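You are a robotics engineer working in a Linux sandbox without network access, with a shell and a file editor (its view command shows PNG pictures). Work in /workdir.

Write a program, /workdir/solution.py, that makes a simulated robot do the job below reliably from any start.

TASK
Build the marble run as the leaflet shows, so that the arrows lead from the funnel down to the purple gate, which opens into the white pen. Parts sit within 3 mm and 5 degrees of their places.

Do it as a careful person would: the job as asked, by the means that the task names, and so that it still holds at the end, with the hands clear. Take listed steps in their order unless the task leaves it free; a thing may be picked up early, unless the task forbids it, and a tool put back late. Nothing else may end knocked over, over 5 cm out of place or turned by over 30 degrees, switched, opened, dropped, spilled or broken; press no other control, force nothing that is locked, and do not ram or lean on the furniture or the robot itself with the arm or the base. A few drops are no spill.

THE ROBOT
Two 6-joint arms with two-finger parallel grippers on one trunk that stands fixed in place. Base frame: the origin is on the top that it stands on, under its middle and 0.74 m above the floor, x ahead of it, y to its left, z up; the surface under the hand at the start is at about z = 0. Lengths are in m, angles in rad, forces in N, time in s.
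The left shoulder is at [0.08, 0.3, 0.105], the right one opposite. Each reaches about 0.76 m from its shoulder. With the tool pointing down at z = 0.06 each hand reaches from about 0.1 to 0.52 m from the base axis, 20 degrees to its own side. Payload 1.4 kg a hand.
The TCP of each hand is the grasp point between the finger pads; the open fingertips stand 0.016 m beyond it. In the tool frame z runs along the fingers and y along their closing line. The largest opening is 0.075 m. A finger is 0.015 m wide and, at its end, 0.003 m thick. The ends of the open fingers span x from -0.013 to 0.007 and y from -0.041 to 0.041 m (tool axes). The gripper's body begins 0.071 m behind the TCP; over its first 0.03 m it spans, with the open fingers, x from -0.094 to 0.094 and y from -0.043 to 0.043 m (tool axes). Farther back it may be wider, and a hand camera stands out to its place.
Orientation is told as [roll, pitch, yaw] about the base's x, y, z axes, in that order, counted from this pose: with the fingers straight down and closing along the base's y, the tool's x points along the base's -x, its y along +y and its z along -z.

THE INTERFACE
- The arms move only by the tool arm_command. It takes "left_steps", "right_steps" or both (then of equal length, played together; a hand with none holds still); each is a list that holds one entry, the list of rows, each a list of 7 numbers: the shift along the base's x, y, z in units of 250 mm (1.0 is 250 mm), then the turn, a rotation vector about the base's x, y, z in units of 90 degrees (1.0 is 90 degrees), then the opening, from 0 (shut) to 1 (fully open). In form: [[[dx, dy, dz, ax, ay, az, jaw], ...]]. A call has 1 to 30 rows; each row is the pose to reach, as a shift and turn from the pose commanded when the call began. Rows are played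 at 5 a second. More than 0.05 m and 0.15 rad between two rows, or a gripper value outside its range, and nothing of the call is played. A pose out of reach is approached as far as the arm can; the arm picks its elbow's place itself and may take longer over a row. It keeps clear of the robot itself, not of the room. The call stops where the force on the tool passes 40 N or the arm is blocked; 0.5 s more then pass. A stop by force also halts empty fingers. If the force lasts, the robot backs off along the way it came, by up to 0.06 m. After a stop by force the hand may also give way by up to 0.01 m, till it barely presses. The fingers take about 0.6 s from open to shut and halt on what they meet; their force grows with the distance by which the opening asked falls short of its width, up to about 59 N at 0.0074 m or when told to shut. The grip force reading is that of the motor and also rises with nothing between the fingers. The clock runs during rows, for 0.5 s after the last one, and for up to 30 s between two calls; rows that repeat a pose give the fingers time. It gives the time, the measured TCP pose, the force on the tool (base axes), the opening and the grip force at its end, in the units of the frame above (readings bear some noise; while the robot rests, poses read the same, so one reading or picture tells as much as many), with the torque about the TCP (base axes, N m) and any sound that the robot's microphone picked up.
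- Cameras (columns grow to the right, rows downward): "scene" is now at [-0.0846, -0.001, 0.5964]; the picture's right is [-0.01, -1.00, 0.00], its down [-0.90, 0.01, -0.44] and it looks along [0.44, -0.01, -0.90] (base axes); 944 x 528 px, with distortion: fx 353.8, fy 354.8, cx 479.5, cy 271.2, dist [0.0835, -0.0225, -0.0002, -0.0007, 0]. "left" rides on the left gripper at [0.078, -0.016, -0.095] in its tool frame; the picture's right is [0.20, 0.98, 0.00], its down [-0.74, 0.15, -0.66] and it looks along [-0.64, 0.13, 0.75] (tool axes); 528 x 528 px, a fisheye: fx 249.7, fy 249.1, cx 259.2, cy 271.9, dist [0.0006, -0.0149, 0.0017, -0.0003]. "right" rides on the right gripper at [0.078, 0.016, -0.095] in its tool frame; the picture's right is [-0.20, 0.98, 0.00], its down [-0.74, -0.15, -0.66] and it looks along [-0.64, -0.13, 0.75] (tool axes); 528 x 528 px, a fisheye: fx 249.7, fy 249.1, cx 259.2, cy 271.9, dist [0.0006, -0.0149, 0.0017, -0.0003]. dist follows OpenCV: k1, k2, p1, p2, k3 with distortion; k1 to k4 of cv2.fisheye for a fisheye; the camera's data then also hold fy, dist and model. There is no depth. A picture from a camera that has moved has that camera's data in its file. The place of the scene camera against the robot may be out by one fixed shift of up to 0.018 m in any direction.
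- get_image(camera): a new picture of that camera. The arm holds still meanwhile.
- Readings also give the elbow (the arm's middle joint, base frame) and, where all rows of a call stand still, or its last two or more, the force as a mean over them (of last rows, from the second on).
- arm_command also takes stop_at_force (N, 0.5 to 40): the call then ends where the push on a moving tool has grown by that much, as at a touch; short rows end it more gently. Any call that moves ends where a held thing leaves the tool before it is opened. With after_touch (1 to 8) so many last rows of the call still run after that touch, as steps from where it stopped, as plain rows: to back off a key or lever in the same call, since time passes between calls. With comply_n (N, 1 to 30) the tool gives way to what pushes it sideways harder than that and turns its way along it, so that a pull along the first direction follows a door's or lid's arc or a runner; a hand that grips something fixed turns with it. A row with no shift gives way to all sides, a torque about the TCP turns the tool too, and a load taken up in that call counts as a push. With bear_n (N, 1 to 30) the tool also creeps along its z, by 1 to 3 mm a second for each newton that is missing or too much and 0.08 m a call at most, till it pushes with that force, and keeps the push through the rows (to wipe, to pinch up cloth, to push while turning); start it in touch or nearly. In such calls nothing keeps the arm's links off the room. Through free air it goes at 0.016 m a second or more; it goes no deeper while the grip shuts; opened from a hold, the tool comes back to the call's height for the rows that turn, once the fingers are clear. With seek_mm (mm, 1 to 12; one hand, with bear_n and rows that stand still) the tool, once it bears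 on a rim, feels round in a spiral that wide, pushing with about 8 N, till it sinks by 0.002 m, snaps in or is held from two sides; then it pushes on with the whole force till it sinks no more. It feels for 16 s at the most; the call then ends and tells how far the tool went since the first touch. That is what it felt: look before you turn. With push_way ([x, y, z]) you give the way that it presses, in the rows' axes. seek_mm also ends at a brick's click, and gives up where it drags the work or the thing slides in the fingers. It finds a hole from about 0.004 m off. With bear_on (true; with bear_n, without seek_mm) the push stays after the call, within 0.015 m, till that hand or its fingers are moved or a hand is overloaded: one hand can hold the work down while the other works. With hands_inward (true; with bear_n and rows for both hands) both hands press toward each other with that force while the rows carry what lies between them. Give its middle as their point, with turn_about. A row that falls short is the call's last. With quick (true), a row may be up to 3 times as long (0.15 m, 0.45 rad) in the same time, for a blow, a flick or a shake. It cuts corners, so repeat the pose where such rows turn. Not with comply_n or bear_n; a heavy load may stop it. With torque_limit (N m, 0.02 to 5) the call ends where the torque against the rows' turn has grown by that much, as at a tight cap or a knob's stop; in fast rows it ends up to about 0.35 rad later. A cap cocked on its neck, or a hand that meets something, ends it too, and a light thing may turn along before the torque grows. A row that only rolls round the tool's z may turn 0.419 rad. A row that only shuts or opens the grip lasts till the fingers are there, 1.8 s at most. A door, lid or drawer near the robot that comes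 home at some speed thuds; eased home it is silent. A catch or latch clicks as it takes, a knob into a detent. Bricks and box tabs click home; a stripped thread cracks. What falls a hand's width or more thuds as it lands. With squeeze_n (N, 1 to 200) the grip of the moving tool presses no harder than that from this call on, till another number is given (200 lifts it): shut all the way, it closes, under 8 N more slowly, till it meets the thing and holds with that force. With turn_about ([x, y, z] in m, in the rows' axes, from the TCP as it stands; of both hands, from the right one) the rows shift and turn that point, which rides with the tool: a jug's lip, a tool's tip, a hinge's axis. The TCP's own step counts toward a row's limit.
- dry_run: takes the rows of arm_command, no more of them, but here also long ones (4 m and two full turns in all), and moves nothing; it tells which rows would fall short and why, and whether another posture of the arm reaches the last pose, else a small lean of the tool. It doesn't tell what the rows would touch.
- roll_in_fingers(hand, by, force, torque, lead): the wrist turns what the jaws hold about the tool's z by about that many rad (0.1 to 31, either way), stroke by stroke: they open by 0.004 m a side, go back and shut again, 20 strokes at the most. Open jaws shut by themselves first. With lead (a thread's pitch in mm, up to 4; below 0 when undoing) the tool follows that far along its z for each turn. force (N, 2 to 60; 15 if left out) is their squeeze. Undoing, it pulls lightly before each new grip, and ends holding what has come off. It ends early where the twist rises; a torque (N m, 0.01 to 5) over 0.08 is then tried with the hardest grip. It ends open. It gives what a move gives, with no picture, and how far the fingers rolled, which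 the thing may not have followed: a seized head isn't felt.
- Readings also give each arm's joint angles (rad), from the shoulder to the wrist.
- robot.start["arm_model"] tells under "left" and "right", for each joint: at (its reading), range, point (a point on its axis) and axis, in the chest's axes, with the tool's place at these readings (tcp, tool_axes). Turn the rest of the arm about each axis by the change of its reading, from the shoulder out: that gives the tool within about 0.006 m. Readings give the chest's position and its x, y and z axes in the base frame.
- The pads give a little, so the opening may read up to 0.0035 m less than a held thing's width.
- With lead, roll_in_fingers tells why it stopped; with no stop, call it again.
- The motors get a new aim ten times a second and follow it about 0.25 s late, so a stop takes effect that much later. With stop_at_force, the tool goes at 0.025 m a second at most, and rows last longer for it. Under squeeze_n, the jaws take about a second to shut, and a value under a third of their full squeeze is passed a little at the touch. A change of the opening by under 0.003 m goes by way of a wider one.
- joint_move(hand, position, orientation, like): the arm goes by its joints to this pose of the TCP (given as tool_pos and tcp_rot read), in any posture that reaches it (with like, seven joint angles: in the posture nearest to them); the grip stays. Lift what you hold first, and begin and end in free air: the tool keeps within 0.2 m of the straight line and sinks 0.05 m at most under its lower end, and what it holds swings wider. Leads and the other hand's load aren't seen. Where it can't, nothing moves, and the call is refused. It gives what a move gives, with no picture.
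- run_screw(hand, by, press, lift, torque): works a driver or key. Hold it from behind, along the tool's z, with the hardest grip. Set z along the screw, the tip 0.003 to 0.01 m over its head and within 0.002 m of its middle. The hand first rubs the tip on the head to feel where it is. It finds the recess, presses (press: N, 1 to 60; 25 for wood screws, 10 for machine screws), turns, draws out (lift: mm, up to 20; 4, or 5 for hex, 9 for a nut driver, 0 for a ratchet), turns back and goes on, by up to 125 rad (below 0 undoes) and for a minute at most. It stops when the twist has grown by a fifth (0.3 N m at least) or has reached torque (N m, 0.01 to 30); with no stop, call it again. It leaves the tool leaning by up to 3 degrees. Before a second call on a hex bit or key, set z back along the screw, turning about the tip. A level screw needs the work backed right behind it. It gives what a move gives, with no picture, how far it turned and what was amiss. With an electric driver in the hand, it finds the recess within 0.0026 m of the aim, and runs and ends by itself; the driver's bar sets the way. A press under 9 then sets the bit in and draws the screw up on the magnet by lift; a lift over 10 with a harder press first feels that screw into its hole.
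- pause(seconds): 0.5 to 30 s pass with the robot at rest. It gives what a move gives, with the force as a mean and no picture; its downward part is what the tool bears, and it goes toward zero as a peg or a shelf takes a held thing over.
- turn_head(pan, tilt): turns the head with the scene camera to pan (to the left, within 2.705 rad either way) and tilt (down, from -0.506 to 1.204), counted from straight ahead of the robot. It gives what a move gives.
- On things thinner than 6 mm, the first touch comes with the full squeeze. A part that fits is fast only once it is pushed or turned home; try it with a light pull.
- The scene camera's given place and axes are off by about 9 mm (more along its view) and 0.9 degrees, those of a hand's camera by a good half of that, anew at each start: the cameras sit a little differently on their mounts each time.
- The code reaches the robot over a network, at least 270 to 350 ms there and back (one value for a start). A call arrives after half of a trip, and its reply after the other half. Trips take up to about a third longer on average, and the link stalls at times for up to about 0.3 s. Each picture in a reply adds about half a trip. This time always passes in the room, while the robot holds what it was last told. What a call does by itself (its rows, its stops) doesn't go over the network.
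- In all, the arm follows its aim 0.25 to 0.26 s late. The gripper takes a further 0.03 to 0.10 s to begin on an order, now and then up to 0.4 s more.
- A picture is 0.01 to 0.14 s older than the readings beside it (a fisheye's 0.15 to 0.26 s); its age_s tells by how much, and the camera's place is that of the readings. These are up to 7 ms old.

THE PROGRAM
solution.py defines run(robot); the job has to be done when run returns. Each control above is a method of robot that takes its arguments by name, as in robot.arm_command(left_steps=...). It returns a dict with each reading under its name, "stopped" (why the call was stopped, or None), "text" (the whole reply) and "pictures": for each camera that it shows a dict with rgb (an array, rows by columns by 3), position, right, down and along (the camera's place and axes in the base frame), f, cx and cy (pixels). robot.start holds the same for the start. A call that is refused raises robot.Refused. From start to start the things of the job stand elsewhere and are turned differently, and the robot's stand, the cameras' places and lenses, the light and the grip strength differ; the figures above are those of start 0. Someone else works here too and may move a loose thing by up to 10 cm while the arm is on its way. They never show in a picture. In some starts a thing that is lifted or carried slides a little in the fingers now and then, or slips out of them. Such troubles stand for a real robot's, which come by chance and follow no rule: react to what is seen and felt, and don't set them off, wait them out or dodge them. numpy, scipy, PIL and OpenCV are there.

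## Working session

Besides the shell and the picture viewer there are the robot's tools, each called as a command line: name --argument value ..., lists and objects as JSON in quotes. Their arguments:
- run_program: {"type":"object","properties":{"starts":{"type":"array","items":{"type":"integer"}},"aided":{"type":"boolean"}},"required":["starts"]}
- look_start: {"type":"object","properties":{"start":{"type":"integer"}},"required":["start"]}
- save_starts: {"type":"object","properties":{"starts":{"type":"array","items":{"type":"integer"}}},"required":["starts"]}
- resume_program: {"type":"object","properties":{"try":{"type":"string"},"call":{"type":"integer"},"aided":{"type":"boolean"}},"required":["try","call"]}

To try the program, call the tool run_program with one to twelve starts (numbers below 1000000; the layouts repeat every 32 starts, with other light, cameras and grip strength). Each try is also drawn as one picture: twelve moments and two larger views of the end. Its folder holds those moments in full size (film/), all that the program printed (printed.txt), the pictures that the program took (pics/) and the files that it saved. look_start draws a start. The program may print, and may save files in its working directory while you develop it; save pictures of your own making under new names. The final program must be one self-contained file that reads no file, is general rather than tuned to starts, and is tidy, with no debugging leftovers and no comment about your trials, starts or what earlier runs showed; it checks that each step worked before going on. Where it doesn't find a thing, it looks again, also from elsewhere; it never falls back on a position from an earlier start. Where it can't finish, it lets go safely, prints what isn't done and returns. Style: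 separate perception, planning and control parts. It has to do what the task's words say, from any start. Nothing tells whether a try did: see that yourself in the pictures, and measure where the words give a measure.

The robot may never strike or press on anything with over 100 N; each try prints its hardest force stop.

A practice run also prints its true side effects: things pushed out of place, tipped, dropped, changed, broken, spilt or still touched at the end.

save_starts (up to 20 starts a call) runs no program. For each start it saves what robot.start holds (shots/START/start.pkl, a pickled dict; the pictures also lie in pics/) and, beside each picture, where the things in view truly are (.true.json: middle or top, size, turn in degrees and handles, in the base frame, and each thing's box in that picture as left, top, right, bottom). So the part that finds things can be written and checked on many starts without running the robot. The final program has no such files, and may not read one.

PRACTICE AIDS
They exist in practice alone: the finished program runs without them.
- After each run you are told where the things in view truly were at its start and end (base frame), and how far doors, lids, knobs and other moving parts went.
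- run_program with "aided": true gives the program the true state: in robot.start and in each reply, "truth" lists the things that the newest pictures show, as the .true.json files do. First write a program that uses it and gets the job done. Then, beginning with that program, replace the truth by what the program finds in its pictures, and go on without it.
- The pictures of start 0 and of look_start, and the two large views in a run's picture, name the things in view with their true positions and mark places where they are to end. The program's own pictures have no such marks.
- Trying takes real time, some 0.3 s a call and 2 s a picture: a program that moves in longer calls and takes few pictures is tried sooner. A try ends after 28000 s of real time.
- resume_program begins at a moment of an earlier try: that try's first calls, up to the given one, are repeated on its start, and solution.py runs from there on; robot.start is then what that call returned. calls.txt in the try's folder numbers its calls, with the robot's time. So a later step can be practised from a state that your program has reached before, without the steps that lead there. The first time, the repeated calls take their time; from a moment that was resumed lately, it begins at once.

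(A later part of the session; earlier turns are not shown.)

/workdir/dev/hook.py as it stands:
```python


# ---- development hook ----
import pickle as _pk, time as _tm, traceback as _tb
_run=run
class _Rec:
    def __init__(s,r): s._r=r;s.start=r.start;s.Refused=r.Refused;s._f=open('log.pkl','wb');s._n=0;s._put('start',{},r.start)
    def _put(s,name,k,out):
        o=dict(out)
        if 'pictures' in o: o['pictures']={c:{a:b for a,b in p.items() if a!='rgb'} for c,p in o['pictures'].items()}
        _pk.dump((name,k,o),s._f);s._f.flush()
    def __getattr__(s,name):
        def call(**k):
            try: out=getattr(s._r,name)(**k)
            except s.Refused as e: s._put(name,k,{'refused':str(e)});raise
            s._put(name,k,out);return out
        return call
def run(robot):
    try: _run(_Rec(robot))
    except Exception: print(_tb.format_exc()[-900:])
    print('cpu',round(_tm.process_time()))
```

```bash
cd /workdir/dev; ls; wc -l src/*.py; cat build.sh; ls /workdir
```

```text
P.json
P_gamma.json
__pycache__
all_plan.sh
an1.py
an10.py
an11.py
an12.py
an13.py
an14.py
an15.py
an2.py
an3.py
an4.py
an5.py
an6.py
an7.py
an8.py
an9.py
base.py
be.sh
bench.py
build.sh
calib.py
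calib2.py
col.py
crops.py
ed.py
exp_body.py
exp_drop.py
exp_hunt.py
exp_shape.py
exp_slip.py
fing.py
fing2.py
hook.py
ikfit.py
kin0.py
lay.py
leaf.py
leaf2.py
lib.py
mont.py
rect.py
rect2.py
replay.py
sheet.py
src
src_bak_0
src_run16
src_run19
src_run24
src_run25
src_run26
src_run27
src_run28
src_run29
survey.py
t1.py
t10.py
t11.py
t11b.py
t12.py
t13.py
t16.py
t17.py
t18.py
t19.py
t2.py
t20.py
t3.py
t4.py
t5.py
t6.py
t7.py
t8.py
t9.py
t_body.py
t_body2.py
t_body3.py
t_fall.py
t_find.py
t_plan.py
t_why.py
t_why2.py
tg.py
tile.py
tri.py
tt.py
tw.py
walls.py
z2.py
zoom.py
   100 src/00_head.py
   113 src/10_shape.py
   202 src/20_kit.py
    96 src/25_arm.py
    46 src/28_room.py
   219 src/30_picture.py
   212 src/33_search.py
   476 src/36_world.py
   424 src/50_plan.py
   108 src/60_control.py
   514 src/70_job.py
  2510 total
cd /workdir/dev; cat src/*.py > ../solution.py; [ "$1" = final ] || cat hook.py >> ../solution.py; python3 -c "import ast;ast.parse(open('/workdir/solution.py').read())"; wc -l ../solution.py
bench
dev
pics
runs
shots
solution.py
start0
v
```

```bash
cd /workdir/dev; cat src/00_head.py src/10_shape.py src/20_kit.py
```

```text
"""Builds the marble run of the leaflet with two soft arms and three cameras.

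The file has five parts: geometry and models (the kit, the arms), perception (fits those models
to pictures), planning (grasps, hand-overs, paths), control (arm motion) and the job itself.
Lengths are in m and angles in rad; poses are 4 x 4 matrices in the base frame.
"""
import itertools
from collections import Counter
from dataclasses import dataclass, field

import cv2
import numpy as np
from scipy import ndimage
from scipy.sparse.csgraph import dijkstra
from scipy.spatial import ConvexHull
from scipy.spatial.transform import Rotation

MM = 1e-3
DEG = np.pi / 180
UP = np.array([0.0, 0.0, 1.0])
HANDS = ("left", "right")
SIDE = {"left": 1.0, "right": -1.0}


# ======================================================================================
# Geometry
# ======================================================================================

def axis_turn(axis, angle):
    """Rotation matrices about the x (0), y (1) or z (2) axis; angle may be an array."""
    angle = np.asarray(angle, float)
    i, j = (axis + 1) % 3, (axis + 2) % 3
    out = np.zeros(angle.shape + (3, 3))
    out[..., axis, axis] = 1
    out[..., i, i] = out[..., j, j] = np.cos(angle)
    out[..., j, i] = np.sin(angle)
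    out[..., i, j] = -out[..., j, i]
    return out


def frame(turn=np.eye(3), place=(0, 0, 0)):
    """Poses from rotation matrices and positions, which broadcast against each other."""
    turn, place = np.asarray(turn, float), np.asarray(place, float)
    out = np.zeros(np.broadcast_shapes(turn.shape[:-2], place.shape[:-1]) + (4, 4))
    out[..., :3, :3], out[..., :3, 3], out[..., 3, 3] = turn, place, 1
    return out


def upright(x, y, z=0.0, yaw=0.0):
    return frame(axis_turn(2, yaw), np.stack(np.broadcast_arrays(x, y, z), -1))


def inverse(pose):
    turn = np.swapaxes(pose[..., :3, :3], -1, -2)
    return frame(turn, -(turn @ pose[..., :3, 3:])[..., 0])


def carry(pose, points):
    """Points (n x 3) given in the axes of one or many poses, in the outer frame."""
    return points @ np.swapaxes(pose[..., :3, :3], -1, -2) + pose[..., None, :3, 3]


def shifted(pose, shift):
    return frame(pose[..., :3, :3], pose[..., :3, 3] + shift)


def pose_step(start, end):
    """Shift and rotation vector, in base axes, that lead from one pose to another."""
    return np.r_[end[:3, 3] - start[:3, 3], Rotation.from_matrix(end[:3, :3] @ start[:3, :3].T).as_rotvec()]


def stepped(pose, step):
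    return frame(Rotation.from_rotvec(step[3:]).as_matrix() @ pose[:3, :3], pose[:3, 3] + step[:3])


def yaw_of(pose):
    return np.arctan2(pose[..., 1, 0], pose[..., 0, 0])


def lean_of(pose):
    return np.arccos(np.clip(pose[..., 2, 2], -1, 1))


def wrap(angle):
    return (angle + np.pi) % (2 * np.pi) - np.pi


def length(vectors):
    return np.sqrt((vectors * vectors).sum(-1))


def unit(vectors):
    return vectors / np.maximum(length(vectors), 1e-12)[..., None]


def ramp(value, low, high):
    """0 at low, 1 at high and clipped beyond; low may be the larger one."""
    return np.clip((value - low) / (high - low), 0, 1)


# ======================================================================================
# Models: shapes
# ======================================================================================

COLOURS = ("none", "red", "orange", "brown", "tan", "yellow", "green", "blue", "purple",
           "white", "cream", "black", "hole")
COLOUR = {name: index for index, name in enumerate(COLOURS)}
INK = COLOUR["white"], COLOUR["black"]
EDGE_SPACING = 1.5 * MM


class Shape:
    """A union of upright truncated cones and convex hulls, each of one colour.

    cones: (colour, x, y, z0, z1, r0, r1); hulls: (colour, corners).
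    """

    def __init__(self, cones=(), hulls=()):
        self.cones = np.array([cone[1:] for cone in cones], float).reshape(-1, 6)
        self.colours = np.array([COLOUR[solid[0]] for solid in (*cones, *hulls)])
        rings = sorted({(x, y, z, r) for x, y, z0, z1, r0, r1 in self.cones for z, r in ((z0, r0), (z1, r1))})
        edges = [self._ring(*ring) for ring in rings]
        self.planes = []
        for _, corners in hulls:
            planes, creases = self._hull(np.array(corners, float))
            self.planes.append(planes)
            edges += [self._line(*crease) for crease in creases]
        self.points, self.tangents = (np.concatenate(column) for column in zip(*edges))
        self.middle = (self.points.min(0) + self.points.max(0)) / 2
        self.reach = length(self.points - self.middle).max() + MM

    @staticmethod
    def _ring(x, y, z, radius):
        angle = np.linspace(0, 2 * np.pi, max(6, int(2 * np.pi * radius / EDGE_SPACING)), endpoint=False)
        cos, sin, zero = np.cos(angle), np.sin(angle), 0 * angle
        return np.c_[x + radius * cos, y + radius * sin, z + zero], np.c_[-sin, cos, zero]

    @staticmethod
    def _line(start, end):
        count = max(1, int(length(end - start) / EDGE_SPACING))
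        along = (np.arange(count)[:, None] + 0.5) / count
        return start + along * (end - start), np.tile(unit(end - start), (count, 1))

    @staticmethod
    def _hull(corners):
        hull = ConvexHull(corners)
        creases = [corners[np.delete(face, k)] for i, face in enumerate(hull.simplices)
                   for k, j in enumerate(hull.neighbors[i])
                   if i < j and hull.equations[i, :3] @ hull.equations[j, :3] < 0.9999]
        return np.unique(hull.equations.round(8), axis=0), creases

    def edges(self, eye):
        """Points and tangents of all edges, with the cones' flanks as seen from eye."""
        edges = [(self.points, self.tangents)]
        for x, y, z0, z1, r0, r1 in self.cones:
            cos = (r0 + (r1 - r0) * (eye[2] - z0) / (z1 - z0)) / max(np.hypot(eye[0] - x, eye[1] - y), 1e-6)
            if abs(cos) < 1 and z1 - z0 > MM:
                for angle in np.arctan2(eye[1] - y, eye[0] - x) + np.arccos(cos) * np.array([-1, 1]):
                    out = np.array([np.cos(angle), np.sin(angle), 0])
                    edges.append(self._line(np.array([x, y, z0]) + r0 * out, np.array([x, y, z1]) + r1 * out))
        return (np.concatenate(column) for column in zip(*edges))

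    def cast(self, eye, rays):
        """Distance to, and colour of, what unit rays from eye meet first (inf if nothing)."""
        with np.errstate(divide="ignore", invalid="ignore"):
            hits = np.column_stack([self._cast_cones(eye, rays)]
                                   + [self._cast_hull(planes, eye, rays) for planes in self.planes])
        return hits.min(1), self.colours[hits.argmin(1)]

    def surface(self):
        """Points spread over it, just under its skin."""
        random, found = np.random.default_rng(0), []
        for eye in self.middle + 2 * self.reach * unit(random.normal(size=(24, 3))):
            rays = unit(random.uniform(self.points.min(0), self.points.max(0), (8, 3)) - eye)
            depth = self.cast(eye, rays)[0] + MM
            found += list(eye + depth[depth < np.inf, None] * rays[depth < np.inf])
        return np.array(found)

    def _cast_cones(self, eye, rays):
        x, y, z0, z1, r0, r1 = self.cones.T
        ex, ey, (dx, dy, dz) = eye[0] - x, eye[1] - y, rays.T[:, :, None]
        slope = (r1 - r0) / (z1 - z0)
        radius = r0 + slope * (eye[2] - z0)
        a = dx * dx + dy * dy - (slope * dz) ** 2
        b = ex * dx + ey * dy - radius * slope * dz
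        root = np.sqrt(b * b - a * (ex * ex + ey * ey - radius * radius))
        first = np.full(a.shape, np.inf)
        for t in ((-b - root) / a, (-b + root) / a):
            z = eye[2] + t * dz
            first = np.where((t > 0) & (t < first) & (z >= z0) & (z <= z1), t, first)
        for z, r in ((z0, r0), (z1, r1)):
            t = (z - eye[2]) / dz
            first = np.where((t > 0) & (t < first) & ((ex + t * dx) ** 2 + (ey + t * dy) ** 2 <= r * r), t, first)
        return first

    @staticmethod
    def _cast_hull(planes, eye, rays):
        rate = rays @ planes[:, :3].T + 1e-12
        t = -(planes[:, :3] @ eye + planes[:, 3]) / rate
        enter, leave = np.where(rate < 0, t, -np.inf).max(1), np.where(rate > 0, t, np.inf).min(1)
        return np.where((enter < leave) & (enter > 0), enter, np.inf)


def box(colour, xs, ys, zs):
    return colour, np.array(list(itertools.product(xs, ys, zs))) * MM


def lathe(colour, profile, x=0.0, y=0.0):
    """Cones of a turned body; profile lists (height, radius) upward, in mm."""
    return [(colour, *(MM * np.array([x, y, z0, z1, r0, r1])))
            for (z0, r0), (z1, r1) in zip(profile, profile[1:]) if z1 > z0]


# ======================================================================================
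# Models: the kit and the leaflet's design (sizes in mm)
# ======================================================================================

STOREY = 38 * MM
SPIGOT = 11 * MM
SPIGOT_WIDTH, TUBE_WIDTH = 33 * MM, 44 * MM
BOARD_TOP = 20 * MM
FIRST_FOOT = 21 * MM
PEGS = {"A": (-77.5, 58.45), "B": (57.5, 58.45), "C": (-10.0, -58.45)}
LEAFLET_LEAN = 27 * DEG

# The leaflet's steps, one storey each. A chute's arrow runs from its first peg to its second;
# the gate's spout points along the board's x, into the pen.
DESIGN = (
    (("gate", "C"), ("tube", "A"), ("tube", "B")),
    (("blue chute", "BC"), ("tube", "A")),
    (("green chute", "AB"), ("tube", "C")),
    (("yellow chute", "CA"), ("tube", "B")),
    (("red chute", "BC"), ("tube", "A")),
    (("roof", "A"), ("roof", "C"), ("funnel", "B")),
)


@dataclass(eq=False)
class Kind:
    """A sort of thing, with its origin in the middle of its foot."""
    name: str
    shape: Shape
    blocks: list           # room taken: x, y, half length, half width, corner radius, z0, z1
    probes: dict           # colour: points that show it from any side
    search_turns: np.ndarray = field(default_factory=lambda: np.zeros(1))
    headings: tuple = ()   # turns that only a detail (arrow, spout) tells apart
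    sockets: tuple = (0,)  # their places along x
    grip_width: float = TUBE_WIDTH
    grip_height: float = 24 * MM
    top_grip_width: float = SPIGOT_WIDTH
    top_grip_floor: float = 39.3 * MM  # how far down the fingertips go in a grasp at the very top
    fallen_leans: tuple = (90 * DEG, 180 * DEG)
    righting_lean: float = 27 * DEG  # let go at this lean, it surely tips back on to its foot

    @property
    def colour(self):
        return COLOURS[self.shape.colours[0]]

    @property
    def core(self):
        """Points well inside it."""
        return MM * np.array([(x + u * (half_x + 0.6 * radius), y + v * (half_y + 0.6 * radius), (z0 + z1) / 2)
                              for x, y, half_x, half_y, radius, z0, z1 in self.blocks
                              for u, v in ((0, 0), (-1, 0), (1, 0), (0, -1), (0, 1))])

    @property
    def round(self):
        return len(self.search_turns) == 1 and not self.headings

    def middle(self, pose):
        return carry(pose, self.shape.middle[None])[0]

    def lies(self, pose):
        return lean_of(pose) > self.righting_lean + 10 * DEG

    def resting(self, turn):
        """Its pose when it touches the table at a turn, with its middle over the origin."""
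        x, y, _ = turn @ [0, 0, self.shape.middle[2]]
        return frame(turn, (-x, -y, -(self.shape.points @ turn[2]).min()))

    @property
    def falls(self):
        """The poses in which it may come to lie after a fall."""
        turns = np.arange(18) * 20 * DEG if len(self.sockets) == 1 else (0, np.pi)
        return [self.resting(axis_turn(2, turn) @ axis_turn(0, lean)) for lean in self.fallen_leans
                for turn in (turns if lean < 179 * DEG else turns[:1])]


def circle(radius, z, x=0.0, y=0.0):
    return [(x + radius * np.cos(angle), y + radius * np.sin(angle), z) for angle in np.arange(8) * np.pi / 4]


def socket(x=0.0):
    return lathe("hole", [(-0.02, 17), (0.1, 17)], x)


def tube_cones(colour, x=0.0):
    return (lathe(colour, [(0, 21.9), (37, 21.9), (37, 16.4), (46.7, 16.4), (48.8, 14.8)], x)
            + lathe("hole", [(48.7, 11.4), (48.82, 11.4)], x) + socket(x))


def tube_blocks(x=0.0):
    return [(x, 0, 0, 0, 22, 0, 37), (x, 0, 0, 0, 16.5, 37, 49)]


def tube_probes(x=0.0):
    return circle(18, 3, x) + circle(18, 35, x)


def arrow(colour, place):
    """Two thin hulls; place maps (along, across, lift) to the chute's axes."""
    shaft, head = [(-22, -2.7), (-22, 2.7), (4, -2.7), (4, 2.7)], [(4, -7), (4, 7), (22, 0)]
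    return [(colour, MM * np.array([place(u, v, lift) for u, v in corners for lift in (0, 0.1)]))
            for corners in (shaft, head)]


def chute(colour):
    ink = "black" if colour == "yellow" else "white"
    hulls = [box(colour, (-52, 52), ys, zs)
             for ys, zs in (((-13.9, -10), (6, 28.6)), ((10, 13.9), (6, 28.6)), ((-10, 10), (6.1, 18)))]
    hulls += arrow(ink, lambda u, v, lift: (u, v, 18 + lift))
    hulls += arrow(ink, lambda u, v, lift: (u, 13.9 + lift, 16.7 + v))
    hulls += arrow(ink, lambda u, v, lift: (u, -13.9 - lift, 16.7 + v))
    channel = [(x, y, 26) for x in (-35, -12, 12, 35) for y in (-11, 11)]
    return Kind(colour + " chute", Shape(tube_cones(colour, -67.5) + tube_cones(colour, 67.5), hulls),
                tube_blocks(-67.5) + tube_blocks(67.5) + [(0, 0, 50, 14, 0, 6, 29)],
                {colour: tube_probes(-67.5) + tube_probes(67.5) + channel},
                np.arange(36) * 5 * DEG, (0, np.pi), (-67.5 * MM, 67.5 * MM), 28 * MM, 20 * MM)


def gate():
    spout = [(x, y, z) for y in (-8.4, 8.4) for x, z in ((29, 12.5), (29, 14.5), (18, 14), (18, 17))]
    return Kind("gate", Shape(tube_cones("purple"), [("purple", MM * np.array(spout))]),
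                tube_blocks() + [(24, 0, 5, 8.5, 0, 12, 34)], {"purple": tube_probes()},
                headings=tuple(np.arange(36) * 10 * DEG), grip_height=27 * MM)


def board():
    cones = [cone for x in (-95, 95) for y in (-77, 77) for cone in lathe("brown", [(0, 20), (18, 20), (20, 18.5)], x, y)]
    cones += [cone for x, y in PEGS.values() for cone in lathe("tan", [(20, 16), (30, 16), (32, 15.4)], x, y)]
    hulls = [("brown", np.r_[box("", (-x, x), (-y, y), (0, 18))[1], box("", (-u, u), (-v, v), (20,))[1]])
             for x, y, u, v in ((115, 77, 113.5, 77), (95, 97, 95, 95.5))]
    hulls += [box("white", xs, ys, (20, 29.6)) for xs, ys in (
        ((16, 101), (-89.9, -86.4)), ((16, 101), (-30.8, -27.3)), ((16, 19.5), (-89.9, -27.3)), ((97.5, 101), (-89.9, -27.3)))]
    rim = ([(x, y, 20) for x in np.linspace(-90, 90, 6) for y in (-92, 88)]
           + [(x, y, 20) for x in (-108, 108) for y in np.linspace(-70, 70, 5)])
    return Kind("board", Shape(cones, hulls),
                [(0, 0, 95, 77, 20, 0, 20), (58.5, -58.5, 42.5, 31.5, 0, 20, 30)]
                + [(x, y, 0, 0, 16.5, 20, 32) for x, y in PEGS.values()],
                {"brown": rim, "tan": [point for x, y in PEGS.values() for point in circle(10, 32, x, y)]},
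                np.arange(90) * 4 * DEG)


def leaflet():
    """The sheet faces its own -y; it is known by the brown boards drawn on it."""
    def on_sheet(u, v):
        return u, v * np.sin(LEAFLET_LEAN), v * np.cos(LEAFLET_LEAN)

    corners = [on_sheet(u, v) for u in (-210, 210) for v in (0, 303)] + [(u, 190, 0) for u in (-210, 210)]
    drawn = [(-186, 188), (-150, 203), (-132, 200), (-108, 176), (-52, 185), (-30, 170), (30, 180), (52, 167),
             (104, 175), (132, 165), (188, 172), (-188, 30), (-130, 38), (-106, 30), (-52, 38), (-18, 32),
             (58, 50), (94, 30), (94, 60), (140, 80), (186, 70), (186, 108), (120, 28)]
    steps = [(0, on_sheet(0, v)[1] + 20, 210, 20, 0, 0, on_sheet(0, v + 38)[2]) for v in range(0, 300, 38)]
    return Kind("leaflet", Shape([], [("white", MM * np.array(corners))]), steps,
                {"brown": [on_sheet(*point) for point in drawn]}, np.arange(-130, -49, 2) * DEG)


def dish():
    corners = [point for x in (-23, 23) for y in (-23, 23) for z in (0, 22) for point in circle(12, z, x, y)]
    return Kind("dish", Shape([], [("brown", MM * np.array(corners))]), [(0, 0, 25, 25, 12, 0, 23)],
                {"brown": [(x, y, 20) for x in (-27, 0, 27) for y in (-27, 0, 27) if x or y]}, np.arange(9) * 10 * DEG)


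FULL_OPENING = 75 * MM
BOARD, LEAFLET, DISH = board(), leaflet(), dish()
PARTS = {kind.name: kind for kind in (
    *map(chute, ("red", "green", "blue", "yellow")),
    gate(),
    Kind("tube", Shape(tube_cones("tan")), tube_blocks(), {"tan": tube_probes()}),
    Kind("roof", Shape(lathe("orange", [(0, 21.9), (16.5, 21.9), (40.5, 4.3)]) + socket()),
         [(0, 0, 0, 0, 22, 0, 22), (0, 0, 0, 0, 14, 22, 42)],
         {"orange": circle(18, 3) + circle(18, 15) + circle(3, 35)}, grip_height=15 * MM,
         top_grip_width=TUBE_WIDTH, top_grip_floor=9 * MM, fallen_leans=(126 * DEG,), righting_lean=45 * DEG),
    Kind("funnel", Shape(lathe("cream", [(0, 21.9), (19.5, 21.9), (31.8, 29.3), (42, 29.3)])
                         + lathe("hole", [(41.9, 25.8), (42.02, 25.8)]) + socket()),
         [(0, 0, 0, 0, 22, 0, 20), (0, 0, 0, 0, 29.5, 20, 42)], {},
         grip_width=59 * MM, grip_height=35 * MM, top_grip_width=59 * MM, top_grip_floor=33 * MM,
         fallen_leans=(77 * DEG, 180 * DEG)),
)}

EXPECTED = Counter([BOARD, LEAFLET] + [PARTS[name] for name in PARTS for step in DESIGN for used, _ in step if used == name] + [DISH])


@dataclass(eq=False)
class Slot:
    """The place of one part in the design; part is what has been seated there."""
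    kind: Kind
    storey: int
    pegs: str
    part: object = None

    @property
    def on_board(self):
        ends = MM * np.array([PEGS[peg] for peg in self.pegs])
        run = ends[-1] - ends[0]
        return upright(*ends.mean(0), FIRST_FOOT + self.storey * STOREY, np.arctan2(run[1], run[0]))

    def __str__(self):
        return f"{self.kind.name} on {'-'.join(self.pegs)} in storey {self.storey + 1}"


def design_slots():
    return [Slot(PARTS[name], storey, pegs) for storey, step in enumerate(DESIGN) for name, pegs in step]
```

```bash
cd /workdir/dev; cat src/25_arm.py src/28_room.py src/30_picture.py
```

```text
# ======================================================================================
# Models: the arms
# ======================================================================================
# The hand's axes have z up the wrist, y along the closing line and x away from the camera.
# Joints are counted from the pose with the upper arm upright and the fingers down.

ARM_FOOT = {hand: np.array([0.06, 0.3 * SIDE[hand], 0.105]) for hand in HANDS}
LINKS = ((2, (0.02, 0, 0)), (1, (0, 0, 0.264)), (1, (0.245, 0, 0.06)), (1, (0, 0, -0.074)),
         (0, (0, 0, 0)), (2, (-0.044, 0, -0.1663)))  # axis of the joint, then the link beyond it
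JOINT_LOW = np.array([-2.58, -1.535, -1.536, -3.106, -1.535, -2.059])
JOINT_HIGH = np.array([2.58, 2.059, 1.483, -0.036, 1.535, 2.059])
STIFFNESS = np.array([80.0, 80.0, 80.0, 10.0, 10.0, 10.0])       # N m per rad
FRICTION_LAG = np.array([3.6, 10.5, 4.3, 3.8, 3.6, 4.0]) * 1e-3  # a joint stops this short of its aim
BACKLASH = np.array([2.2, 0.4, 0.3, 0.2, 0.75, 0.9]) * 1e-3
PARKED = np.array([0.0, -0.35, -0.65, -0.75, 0.0, 0.0])


def tool_pose(readings, hand):
    return frame(Rotation.from_euler("xyz", readings[hand + "_tcp_rot"]).as_matrix(), readings[hand + "_tool_pos"])


def link_poses(joints):
    """Poses (..., 7, 4, 4) of the six joints and the hand, from the arm's foot."""
    turn, place = np.broadcast_to(np.eye(3), joints.shape[:-1] + (3, 3)), np.zeros(joints.shape[:-1] + (3,))
    poses = []
    for (axis, link), angle in zip(LINKS, np.moveaxis(joints, -1, 0)):
        turn = turn @ axis_turn(axis, angle)
        poses.append(frame(turn, place))
        place = place + turn @ link
    return np.stack(poses + [frame(turn, place)], -3)


def solve_joints(pose):
    """The joints that give hand poses, from the arm's foot; nan where these are out of reach."""
    (_, (offset, _, _)), (_, (_, _, upper)), (_, (run, _, rise)), (_, (_, _, drop)), _, (_, tool) = LINKS
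    wrist = pose[..., :3, 3] - pose[..., :3, :3] @ tool
    swing = np.arctan2(wrist[..., 1], wrist[..., 0])
    turn = axis_turn(2, -swing) @ pose[..., :3, :3]
    pitch = np.arctan2(turn[..., 0, 2], turn[..., 2, 2])
    out = np.hypot(wrist[..., 0], wrist[..., 1]) - offset - drop * np.sin(pitch)
    up = wrist[..., 2] - drop * np.cos(pitch)
    fore = np.hypot(run, rise)
    with np.errstate(invalid="ignore"):
        bend = np.arccos((out * out + up * up - upper * upper - fore * fore) / (2 * upper * fore))
    shoulder = np.arctan2(out, up) - np.arctan2(fore * np.sin(bend), upper + fore * np.cos(bend))
    elbow = bend - np.arctan2(run, rise)
    return np.stack([swing, shoulder, elbow, pitch - shoulder - elbow, -np.arcsin(np.clip(turn[..., 1, 2], -1, 1)),
                     np.arctan2(turn[..., 1, 0], turn[..., 1, 1])], -1)


def joint_twists(poses):
    """Twists (6 x 6; the origin's velocity, then the turn) that the joints give to the hand."""
    axes = np.array([pose[:3, axis] for pose, (axis, _) in zip(poses, LINKS)])
    return np.r_[np.cross(poses[:6, :3, 3], axes).T, axes.T]


def finger_shape(side):
    knee = [(27.4, 0, 13.8), (27.4, 2.5, 13.8), (-6.8, 0, 13.8), (-6.8, 7.1, 13.8)]
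    tip = [(x, y, -13.8) for x in (-6.3, 5.8) for y in (0, 2.5)]
    root = [(31.1, 0, 20), (44.2, 0, 56), (44.2, 14, 56)] + [(-6.8, y, z) for y in (0, 22.5) for z in (51.4, 56)]
    return Shape([], [("black", MM * np.array(knee + end) * [1, side, 1]) for end in (tip, root)])


PAD = 4 * MM  # the middle of the pads lies this far beyond the TCP
PAD_GIVE = 1.5 * MM  # the opening reads this much less than a held width
FINGERS = {side: finger_shape(side) for side in (1, -1)}
GRIPPER_BODY = Shape(lathe("black", [(90, 32), (200, 32)], 44), [box("black", (-12, 80), (-62, 62), (50, 92))])

# Balls (x, y, z, radius; mm) that cover a finger, from its inner face, and the rest of the hand.
FINGER_BALLS = MM * np.array([(-4, 2, -13, 3), (4, 2, -13, 3), (-3, 3, -2, 4), (12, 3, -2, 4), (-2, 4, 14, 5), (26, 4, 14, 5),
                              (0, 8, 32, 8), (41, 7, 33, 8), (3, 12, 55, 13), (30, 12, 55, 13), (58, 12, 53, 13), (84, 13, 59, 13)])
HAND_BALLS = MM * np.array([(x, y, 88, 21) for x in (8, 42, 76) for y in (-28, 0, 28)]
                           + [(44, 0, 125, 36), (44, 0, 166, 40), (-5, 0, 135, 18), (-45, 0, 120, 20)])
CAMERA_BALL = MM * np.array([0, 0, -12, 25])  # in the camera's axes
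NOMINAL_CAMERA_BALL = MM * np.array([-86, 0, 104, 40])  # in the hand's, wide enough for either side
ARM_BALLS = (  # joint, place in its axes, radius
    (3, (0.062, 0, -0.074), 0.043), (3, (0.015, 0, -0.01), 0.045), (2, (0.17, 0, 0.055), 0.04),
    (2, (0.09, 0, 0.045), 0.055), (2, (0, 0, 0), 0.06), (1, (0, 0, 0.18), 0.041), (1, (0, 0, 0.115), 0.033))
UPPER_ARM_RADIUS = 0.04


def finger_balls(opening):
    return np.concatenate([(FINGER_BALLS + [0, opening / 2, 0, 0]) * [1, side, 1, 1] for side in (1, -1)])


# What stands on the table of the robot itself, as blocks in the base frame: feet and camera mast.
ROBOT_BLOCKS = ([block for y in (-300, 300) for block in ((60, y, 36, 100, 0, 0, 8), (60, y, 0, 0, 40, 0, 145))]
                + [(5, 0, 0, 0, 52, 0, 50), (-10, 0, 15, 0, 30, 0, 250), (-45, 0, 45, 0, 40, 250, 700)])


def keep_out(side):
    """Blocks around the arms' feet that the robot keeps a hand out of, going by its readings."""
    return ([(60, y, 36, 104, 5, 0, 55) for y in (-300, 300)]
            + [(60, 300 * side, 0, 0, 72, 84, 126), (82, -300 * side, 0, 0, 55, 84, 126)])


# ======================================================================================
# Models: the room that things take
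# ======================================================================================

class Room:
    """Rounded blocks, in groups that each have a pose."""
    HORIZON = 60 * MM  # wider gaps are not told apart

    def __init__(self, groups=()):
        self.groups = []
        for blocks, pose in groups:
            self.add(blocks, pose)

    def add(self, blocks, pose=np.eye(4)):
        blocks = MM * np.array(blocks, float)
        x, y, half_x, half_y, radius, z0, z1 = blocks.T
        low = (x - half_x - radius).min(), (y - half_y - radius).min(), z0.min()
        high = (x + half_x + radius).max(), (y + half_y + radius).max(), z1.max()
        corners = carry(pose, np.array(list(itertools.product(*zip(low, high)))))
        self.groups.append((blocks, inverse(pose), corners.min(0), corners.max(0)))

    def gaps(self, centres, radii=0.0):
        """The gap between each ball (..., 3) and the nearest block; negative where they overlap."""
        points, radii = centres.reshape(-1, 3), np.broadcast_to(radii, centres.shape[:-1]).ravel()
        gaps = np.full(len(points), self.HORIZON)
        reach = radii + self.HORIZON
        for blocks, view, low, high in self.groups:
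            near = np.flatnonzero((points[:, 1] + reach > low[1]) & (points[:, 1] - reach < high[1]))
            near = near[((points[near] + reach[near, None] > low) & (points[near] - reach[near, None] < high)).all(1)]
            x, y, z = carry(view, points[near]).T
            for middle_x, middle_y, half_x, half_y, radius, z0, z1 in blocks if len(near) else ():
                out_x, out_y = np.abs(x - middle_x) - half_x, np.abs(y - middle_y) - half_y
                level = outside(out_x, out_y) - radius
                gaps[near] = np.minimum(gaps[near], outside(level, np.maximum(z0 - z, z - z1)) - radii[near])
        return gaps.reshape(centres.shape[:-1])

    def holds(self, kind, pose):
        """Whether a thing at that pose would lie well inside what is here already."""
        return self.gaps(carry(pose, kind.core)).min() < 0


def outside(first, second):
    """Signed distance from a corner, given the signed distances from its two faces."""
    return np.hypot(np.maximum(first, 0), np.maximum(second, 0)) + np.minimum(np.maximum(first, second), 0)


# ======================================================================================
# Perception: pictures
# ======================================================================================

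# Hue in degrees (rising, then falling flank) and saturation (rising, then falling flank).
COLOUR_RANGE = {
    "red": (-20, -10, 10, 14, 0.25, 0.40, 2.0, 3.0),
    "orange": (10, 14, 25, 28, 0.52, 0.64, 2.0, 3.0),
    "brown": (8, 13, 26, 30, 0.16, 0.27, 0.66, 0.76),
    "tan": (25, 29, 38, 41, 0.22, 0.33, 0.80, 1.10),
    "yellow": (35, 39, 50, 58, 0.42, 0.58, 2.0, 3.0),
    "green": (80, 100, 150, 170, 0.18, 0.32, 2.0, 3.0),
    "blue": (195, 210, 240, 249, 0.18, 0.32, 2.0, 3.0),
    "purple": (243, 252, 285, 300, 0.18, 0.32, 2.0, 3.0),
}
ANY_EDGE = 0.15  # the worth of a nearby edge whose colours do not suit, as under glare
FISHEYE_RIM = 1.05
GAMMA = 2.2


def likeness(colour, rgb):
    """How well white-balanced values (the table is 1) match a named colour, from 0 to 1."""
    hsv = cv2.cvtColor(np.ascontiguousarray(rgb, np.float32).reshape(-1, 1, 3), cv2.COLOR_RGB2HSV)
    hue, saturation, value = np.moveaxis(hsv.reshape(rgb.shape), -1, 0)
    if colour in COLOUR_RANGE:
        h0, h1, h2, h3, s0, s1, s2, s3 = COLOUR_RANGE[colour]
        hue = (hue + 40) % 360 - 40
        return (ramp(hue, h0, h1) * ramp(hue, h3, h2) * ramp(saturation, s0, s1) * ramp(saturation, s3, s2)
                * ramp(value, 0.04, 0.10))
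    if colour == "black":
        return ramp(value, 0.75, 0.55) * ramp(saturation * value, 0.22, 0.12)
    return ramp(saturation, 0.42, 0.26) * ramp(value, 0.25, 0.45)


class Picture:
    """A picture with its lens; pose is the camera's pose as reported."""

    def __init__(self, data):
        self.rgb = data["rgb"].astype(np.float32)
        self.light = None
        self.height, self.width = self.rgb.shape[:2]
        self.focal = np.array([data["f"], data["fy"]])
        self.centre = np.array([data["cx"], data["cy"]])
        self.dist = np.asarray(data["dist"], float)
        self.fisheye = data["model"] == "fisheye"
        axes = np.column_stack([data["right"], data["down"], data["along"]])
        self.pose = frame(Rotation.from_matrix(axes).as_matrix(), data["position"])
        self._maps = {}

    def balance(self, white):
        self.rgb = self.rgb / np.float32(white)
        self.light = self.rgb ** GAMMA

    def project(self, points):
        """Pixels of points given in the camera's axes."""
        x, y, z = np.moveaxis(points, -1, 0)
        if self.fisheye:
            rho = np.hypot(x, y) + 1e-12
            theta = np.arctan2(rho, z)
            scale = theta * np.polyval(np.r_[self.dist[::-1], 1], theta * theta) / rho
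            x, y = x * scale, y * scale
        else:
            k1, k2, p1, p2, k3 = self.dist
            x, y = x / np.maximum(z, 1e-3), y / np.maximum(z, 1e-3)
            r2 = np.minimum(x * x + y * y, 3.2)
            scale = 1 + r2 * (k1 + r2 * (k2 + r2 * k3))
            x, y = (x * scale + 2 * p1 * x * y + p2 * (r2 + 2 * x * x),
                    y * scale + 2 * p2 * x * y + p1 * (r2 + 2 * y * y))
        return np.stack([x, y], -1) * self.focal + self.centre

    def slopes(self, points):
        """Derivatives (n x 2 x 3) of the pixels by the points."""
        steps = 1e-6 * np.eye(3)
        return np.swapaxes(self.project(points[:, None] + steps) - self.project(points)[:, None], 1, 2) / 1e-6

    def shows(self, points, margin=3):
        pixels = self.project(points)
        inside = (pixels > margin).all(-1) & (pixels < np.array([self.width, self.height]) - 1 - margin).all(-1)
        rim = FISHEYE_RIM - margin / self.focal[0] if self.fisheye else 1.1
        return inside & (points[..., 2] > np.cos(rim) * length(points))

    def sample(self, pixels, layer=None):
        """The picture, or a layer of its size, at pixels (any shape, then 2)."""
        layer = self.rgb if layer is None else layer
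        flat = pixels.reshape(-1, 2).astype(np.float32)
        rows = np.pad(flat, ((0, -len(flat) % 1024 or 1024), (0, 0))).reshape(-1, 1024, 2)
        values = cv2.remap(layer, rows, None, cv2.INTER_LINEAR, borderMode=cv2.BORDER_REPLICATE)
        return values.reshape(-1, *layer.shape[2:])[:len(flat)].reshape(pixels.shape[:-1] + layer.shape[2:])

    def colour_map(self, colour):
        if colour not in self._maps:
            self._maps[colour] = likeness(colour, cv2.GaussianBlur(self.rgb, (0, 0), 0.7)).astype(np.float32)
        return self._maps[colour]


def table_grey(values):
    """The table's colour, from values (n x 3) of which most show the table."""
    top = values.max(1)
    values = values[(top - values.min(1) <= 0.25 * top) & (top >= 0.45 * np.percentile(top, 90))]
    if len(values) < 20:
        return None
    low, high = np.percentile(values.sum(1), [40, 90])
    return np.median(values[(values.sum(1) >= low) & (values.sum(1) <= high)], 0)


def cast(bodies, rays):
    """Distance, colour and body index of what the rays of a camera meet first.

    bodies: (shape, pose in the camera's axes).
    """
    depth, colour, owner = np.full(len(rays), np.inf), np.zeros(len(rays), int), np.full(len(rays), -1)
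    for index, (shape, pose) in enumerate(bodies):
        middle = pose[:3, :3] @ shape.middle + pose[:3, 3]
        along = rays @ middle
        near = np.flatnonzero((middle @ middle - along ** 2 < shape.reach ** 2) & (along > -shape.reach))
        if len(near):
            distance, met = shape.cast(inverse(pose)[:3, 3], rays[near] @ pose[:3, :3])
            first = distance < depth[near]
            depth[near[first]], colour[near[first]], owner[near[first]] = distance[first], met[first], index
    return depth, colour, owner


@dataclass
class Outline:
    """Points on the colour borders that a set of bodies should show."""
    body: np.ndarray      # index of the body
    point: np.ndarray     # in that body's axes
    normal: np.ndarray    # in the picture, from the inner to the outer colour
    inner: np.ndarray
    outer: np.ndarray

    def __getitem__(self, keep):
        return Outline(*(column[keep] for column in vars(self).values()))

    def __len__(self):
        return len(self.body)

    def seen_from(self, poses):
        """The points in the camera's axes, for the bodies' poses in those axes."""
        poses = np.asarray(poses)[self.body]
        return np.einsum("nij,nj->ni", poses[:, :3, :3], self.point) + poses[:, :3, 3]


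def outline(picture, bodies, wanted, spacing=3.0):
    """The visible colour borders of the wanted bodies, a point about every spacing pixels."""
    found = [(np.zeros(0, int), np.zeros((0, 3)), np.zeros((0, 3)), np.zeros((0, 3)))]
    for index in wanted:
        shape, pose = bodies[index]
        eye = inverse(pose)[:3, 3]
        points, tangents = shape.edges(eye)
        share = np.minimum(1, EDGE_SPACING * picture.focal[0] / length(points - eye) / spacing)
        keep = np.diff(np.floor(np.cumsum(share)), prepend=0) > 0
        found.append((np.full(keep.sum(), index), points[keep], carry(pose, points[keep]),
                      tangents[keep] @ pose[:3, :3].T))
    body, point, spot, tangent = (np.concatenate(column) for column in zip(*found))
    keep = picture.shows(spot) & (length(np.cross(unit(spot), tangent)) > 0.2)
    keep[keep] = cast(bodies, unit(spot[keep]))[0] > length(spot[keep]) - 0.3 * MM
    body, point, spot, tangent = body[keep], point[keep], spot[keep], tangent[keep]
    across = unit(np.cross(spot, tangent))
    sides = np.concatenate([unit(unit(spot) + sign * 4e-4 * across) for sign in (-1, 1)])
    depth, colour, owner = (column.reshape(2, -1) for column in cast(bodies, sides))
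    own = np.where(owner == body, np.abs(depth - length(spot)), np.inf)
    inner = np.where(own.max(0) < 3 * MM, colour.argmax(0), own.argmin(0))
    rows = np.arange(len(body))
    slopes = picture.slopes(spot)
    along = unit(np.einsum("nij,nj->ni", slopes, tangent))
    normal = np.c_[-along[:, 1], along[:, 0]]
    normal *= (np.sign(np.einsum("ni,nij,nj->n", normal, slopes, across)) * (1 - 2 * inner))[:, None]
    result = Outline(body, point, normal, colour[inner, rows], colour[1 - inner, rows])
    return result[(own.min(0) < 6 * MM) & (result.inner != result.outer)]


def border_match(inner, outer, inside, outside):
    """How well the values on the two sides of a border suit the colours expected there."""
    brighter = (outside.sum(-1) - inside.sum(-1)) / (outside.sum(-1) + inside.sum(-1) + 0.05)
    if inner == "hole":
        return likeness(outer, outside) * ramp(brighter, 0.04, 0.16)
    if inner == "black":
        return likeness(inner, inside) * ramp(brighter, 0.05, 0.25)
    if inner in ("white", "cream") and outer in COLOUR_RANGE:
        return likeness(inner, inside) * likeness(outer, outside)
    if inner in ("white", "cream"):
        return likeness(inner, inside)
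    own = likeness(inner, inside)
    return own * ramp(own - likeness(inner, outside), 0.1, 0.7)


def border_matches(borders, inside, outside):
    """border_match for each border point; the values' first axis runs over these points."""
    match = np.zeros(inside.shape[:-1])
    for inner, outer in set(zip(borders.inner, borders.outer)):
        rows = (borders.inner == inner) & (borders.outer == outer)
        match[rows] = border_match(COLOURS[inner], COLOURS[outer], inside[rows], outside[rows])
    return match


def find_edges(picture, borders, pixels, spans):
    """Looks along each normal, spans pixels either way; gives the edge's offset and quality."""
    widest = int(np.ceil(spans.max()))
    steps = np.arange(-widest - 5, widest + 6)
    light = picture.sample(pixels[:, None] + steps[:, None] * borders.normal[:, None], picture.light)
    profile, grey = light ** (1 / GAMMA), light.mean(-1, keepdims=True)
    tones = np.concatenate([0.6 * grey, light - grey], -1)

    def at(values, shift):
        return values[:, 5 + shift:len(steps) - 5 + shift]

    before, here, after = (length(at(tones, shift + 1) - at(tones, shift - 1)) for shift in (-1, 0, 1))
    contrast = here / GAMMA / (0.02 + at(grey, -2) + at(grey, 2))[..., 0]
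    away = at(steps[None], 0) / spans[:, None]
    near, deep = (border_matches(borders, at(profile, -depth), at(profile, 2)) for depth in (2, 5))
    match = np.maximum(np.maximum(near, 0.7 * deep), ANY_EDGE * (spans[:, None] < 4))
    quality = match * ramp(contrast, 0.008, 0.04) * ((here >= before) & (here > after) & (np.abs(away) <= 1))
    rows, best = np.arange(len(pixels)), (quality * np.sqrt(contrast) * np.exp(-0.5 * away ** 2)).argmax(1)
    before, here, after = before[rows, best], here[rows, best], after[rows, best]
    fine = 0.5 * (after - before) / np.maximum(2 * here - before - after, 1e-6)
    return best - widest + np.clip(fine, -0.5, 0.5), quality[rows, best]
```

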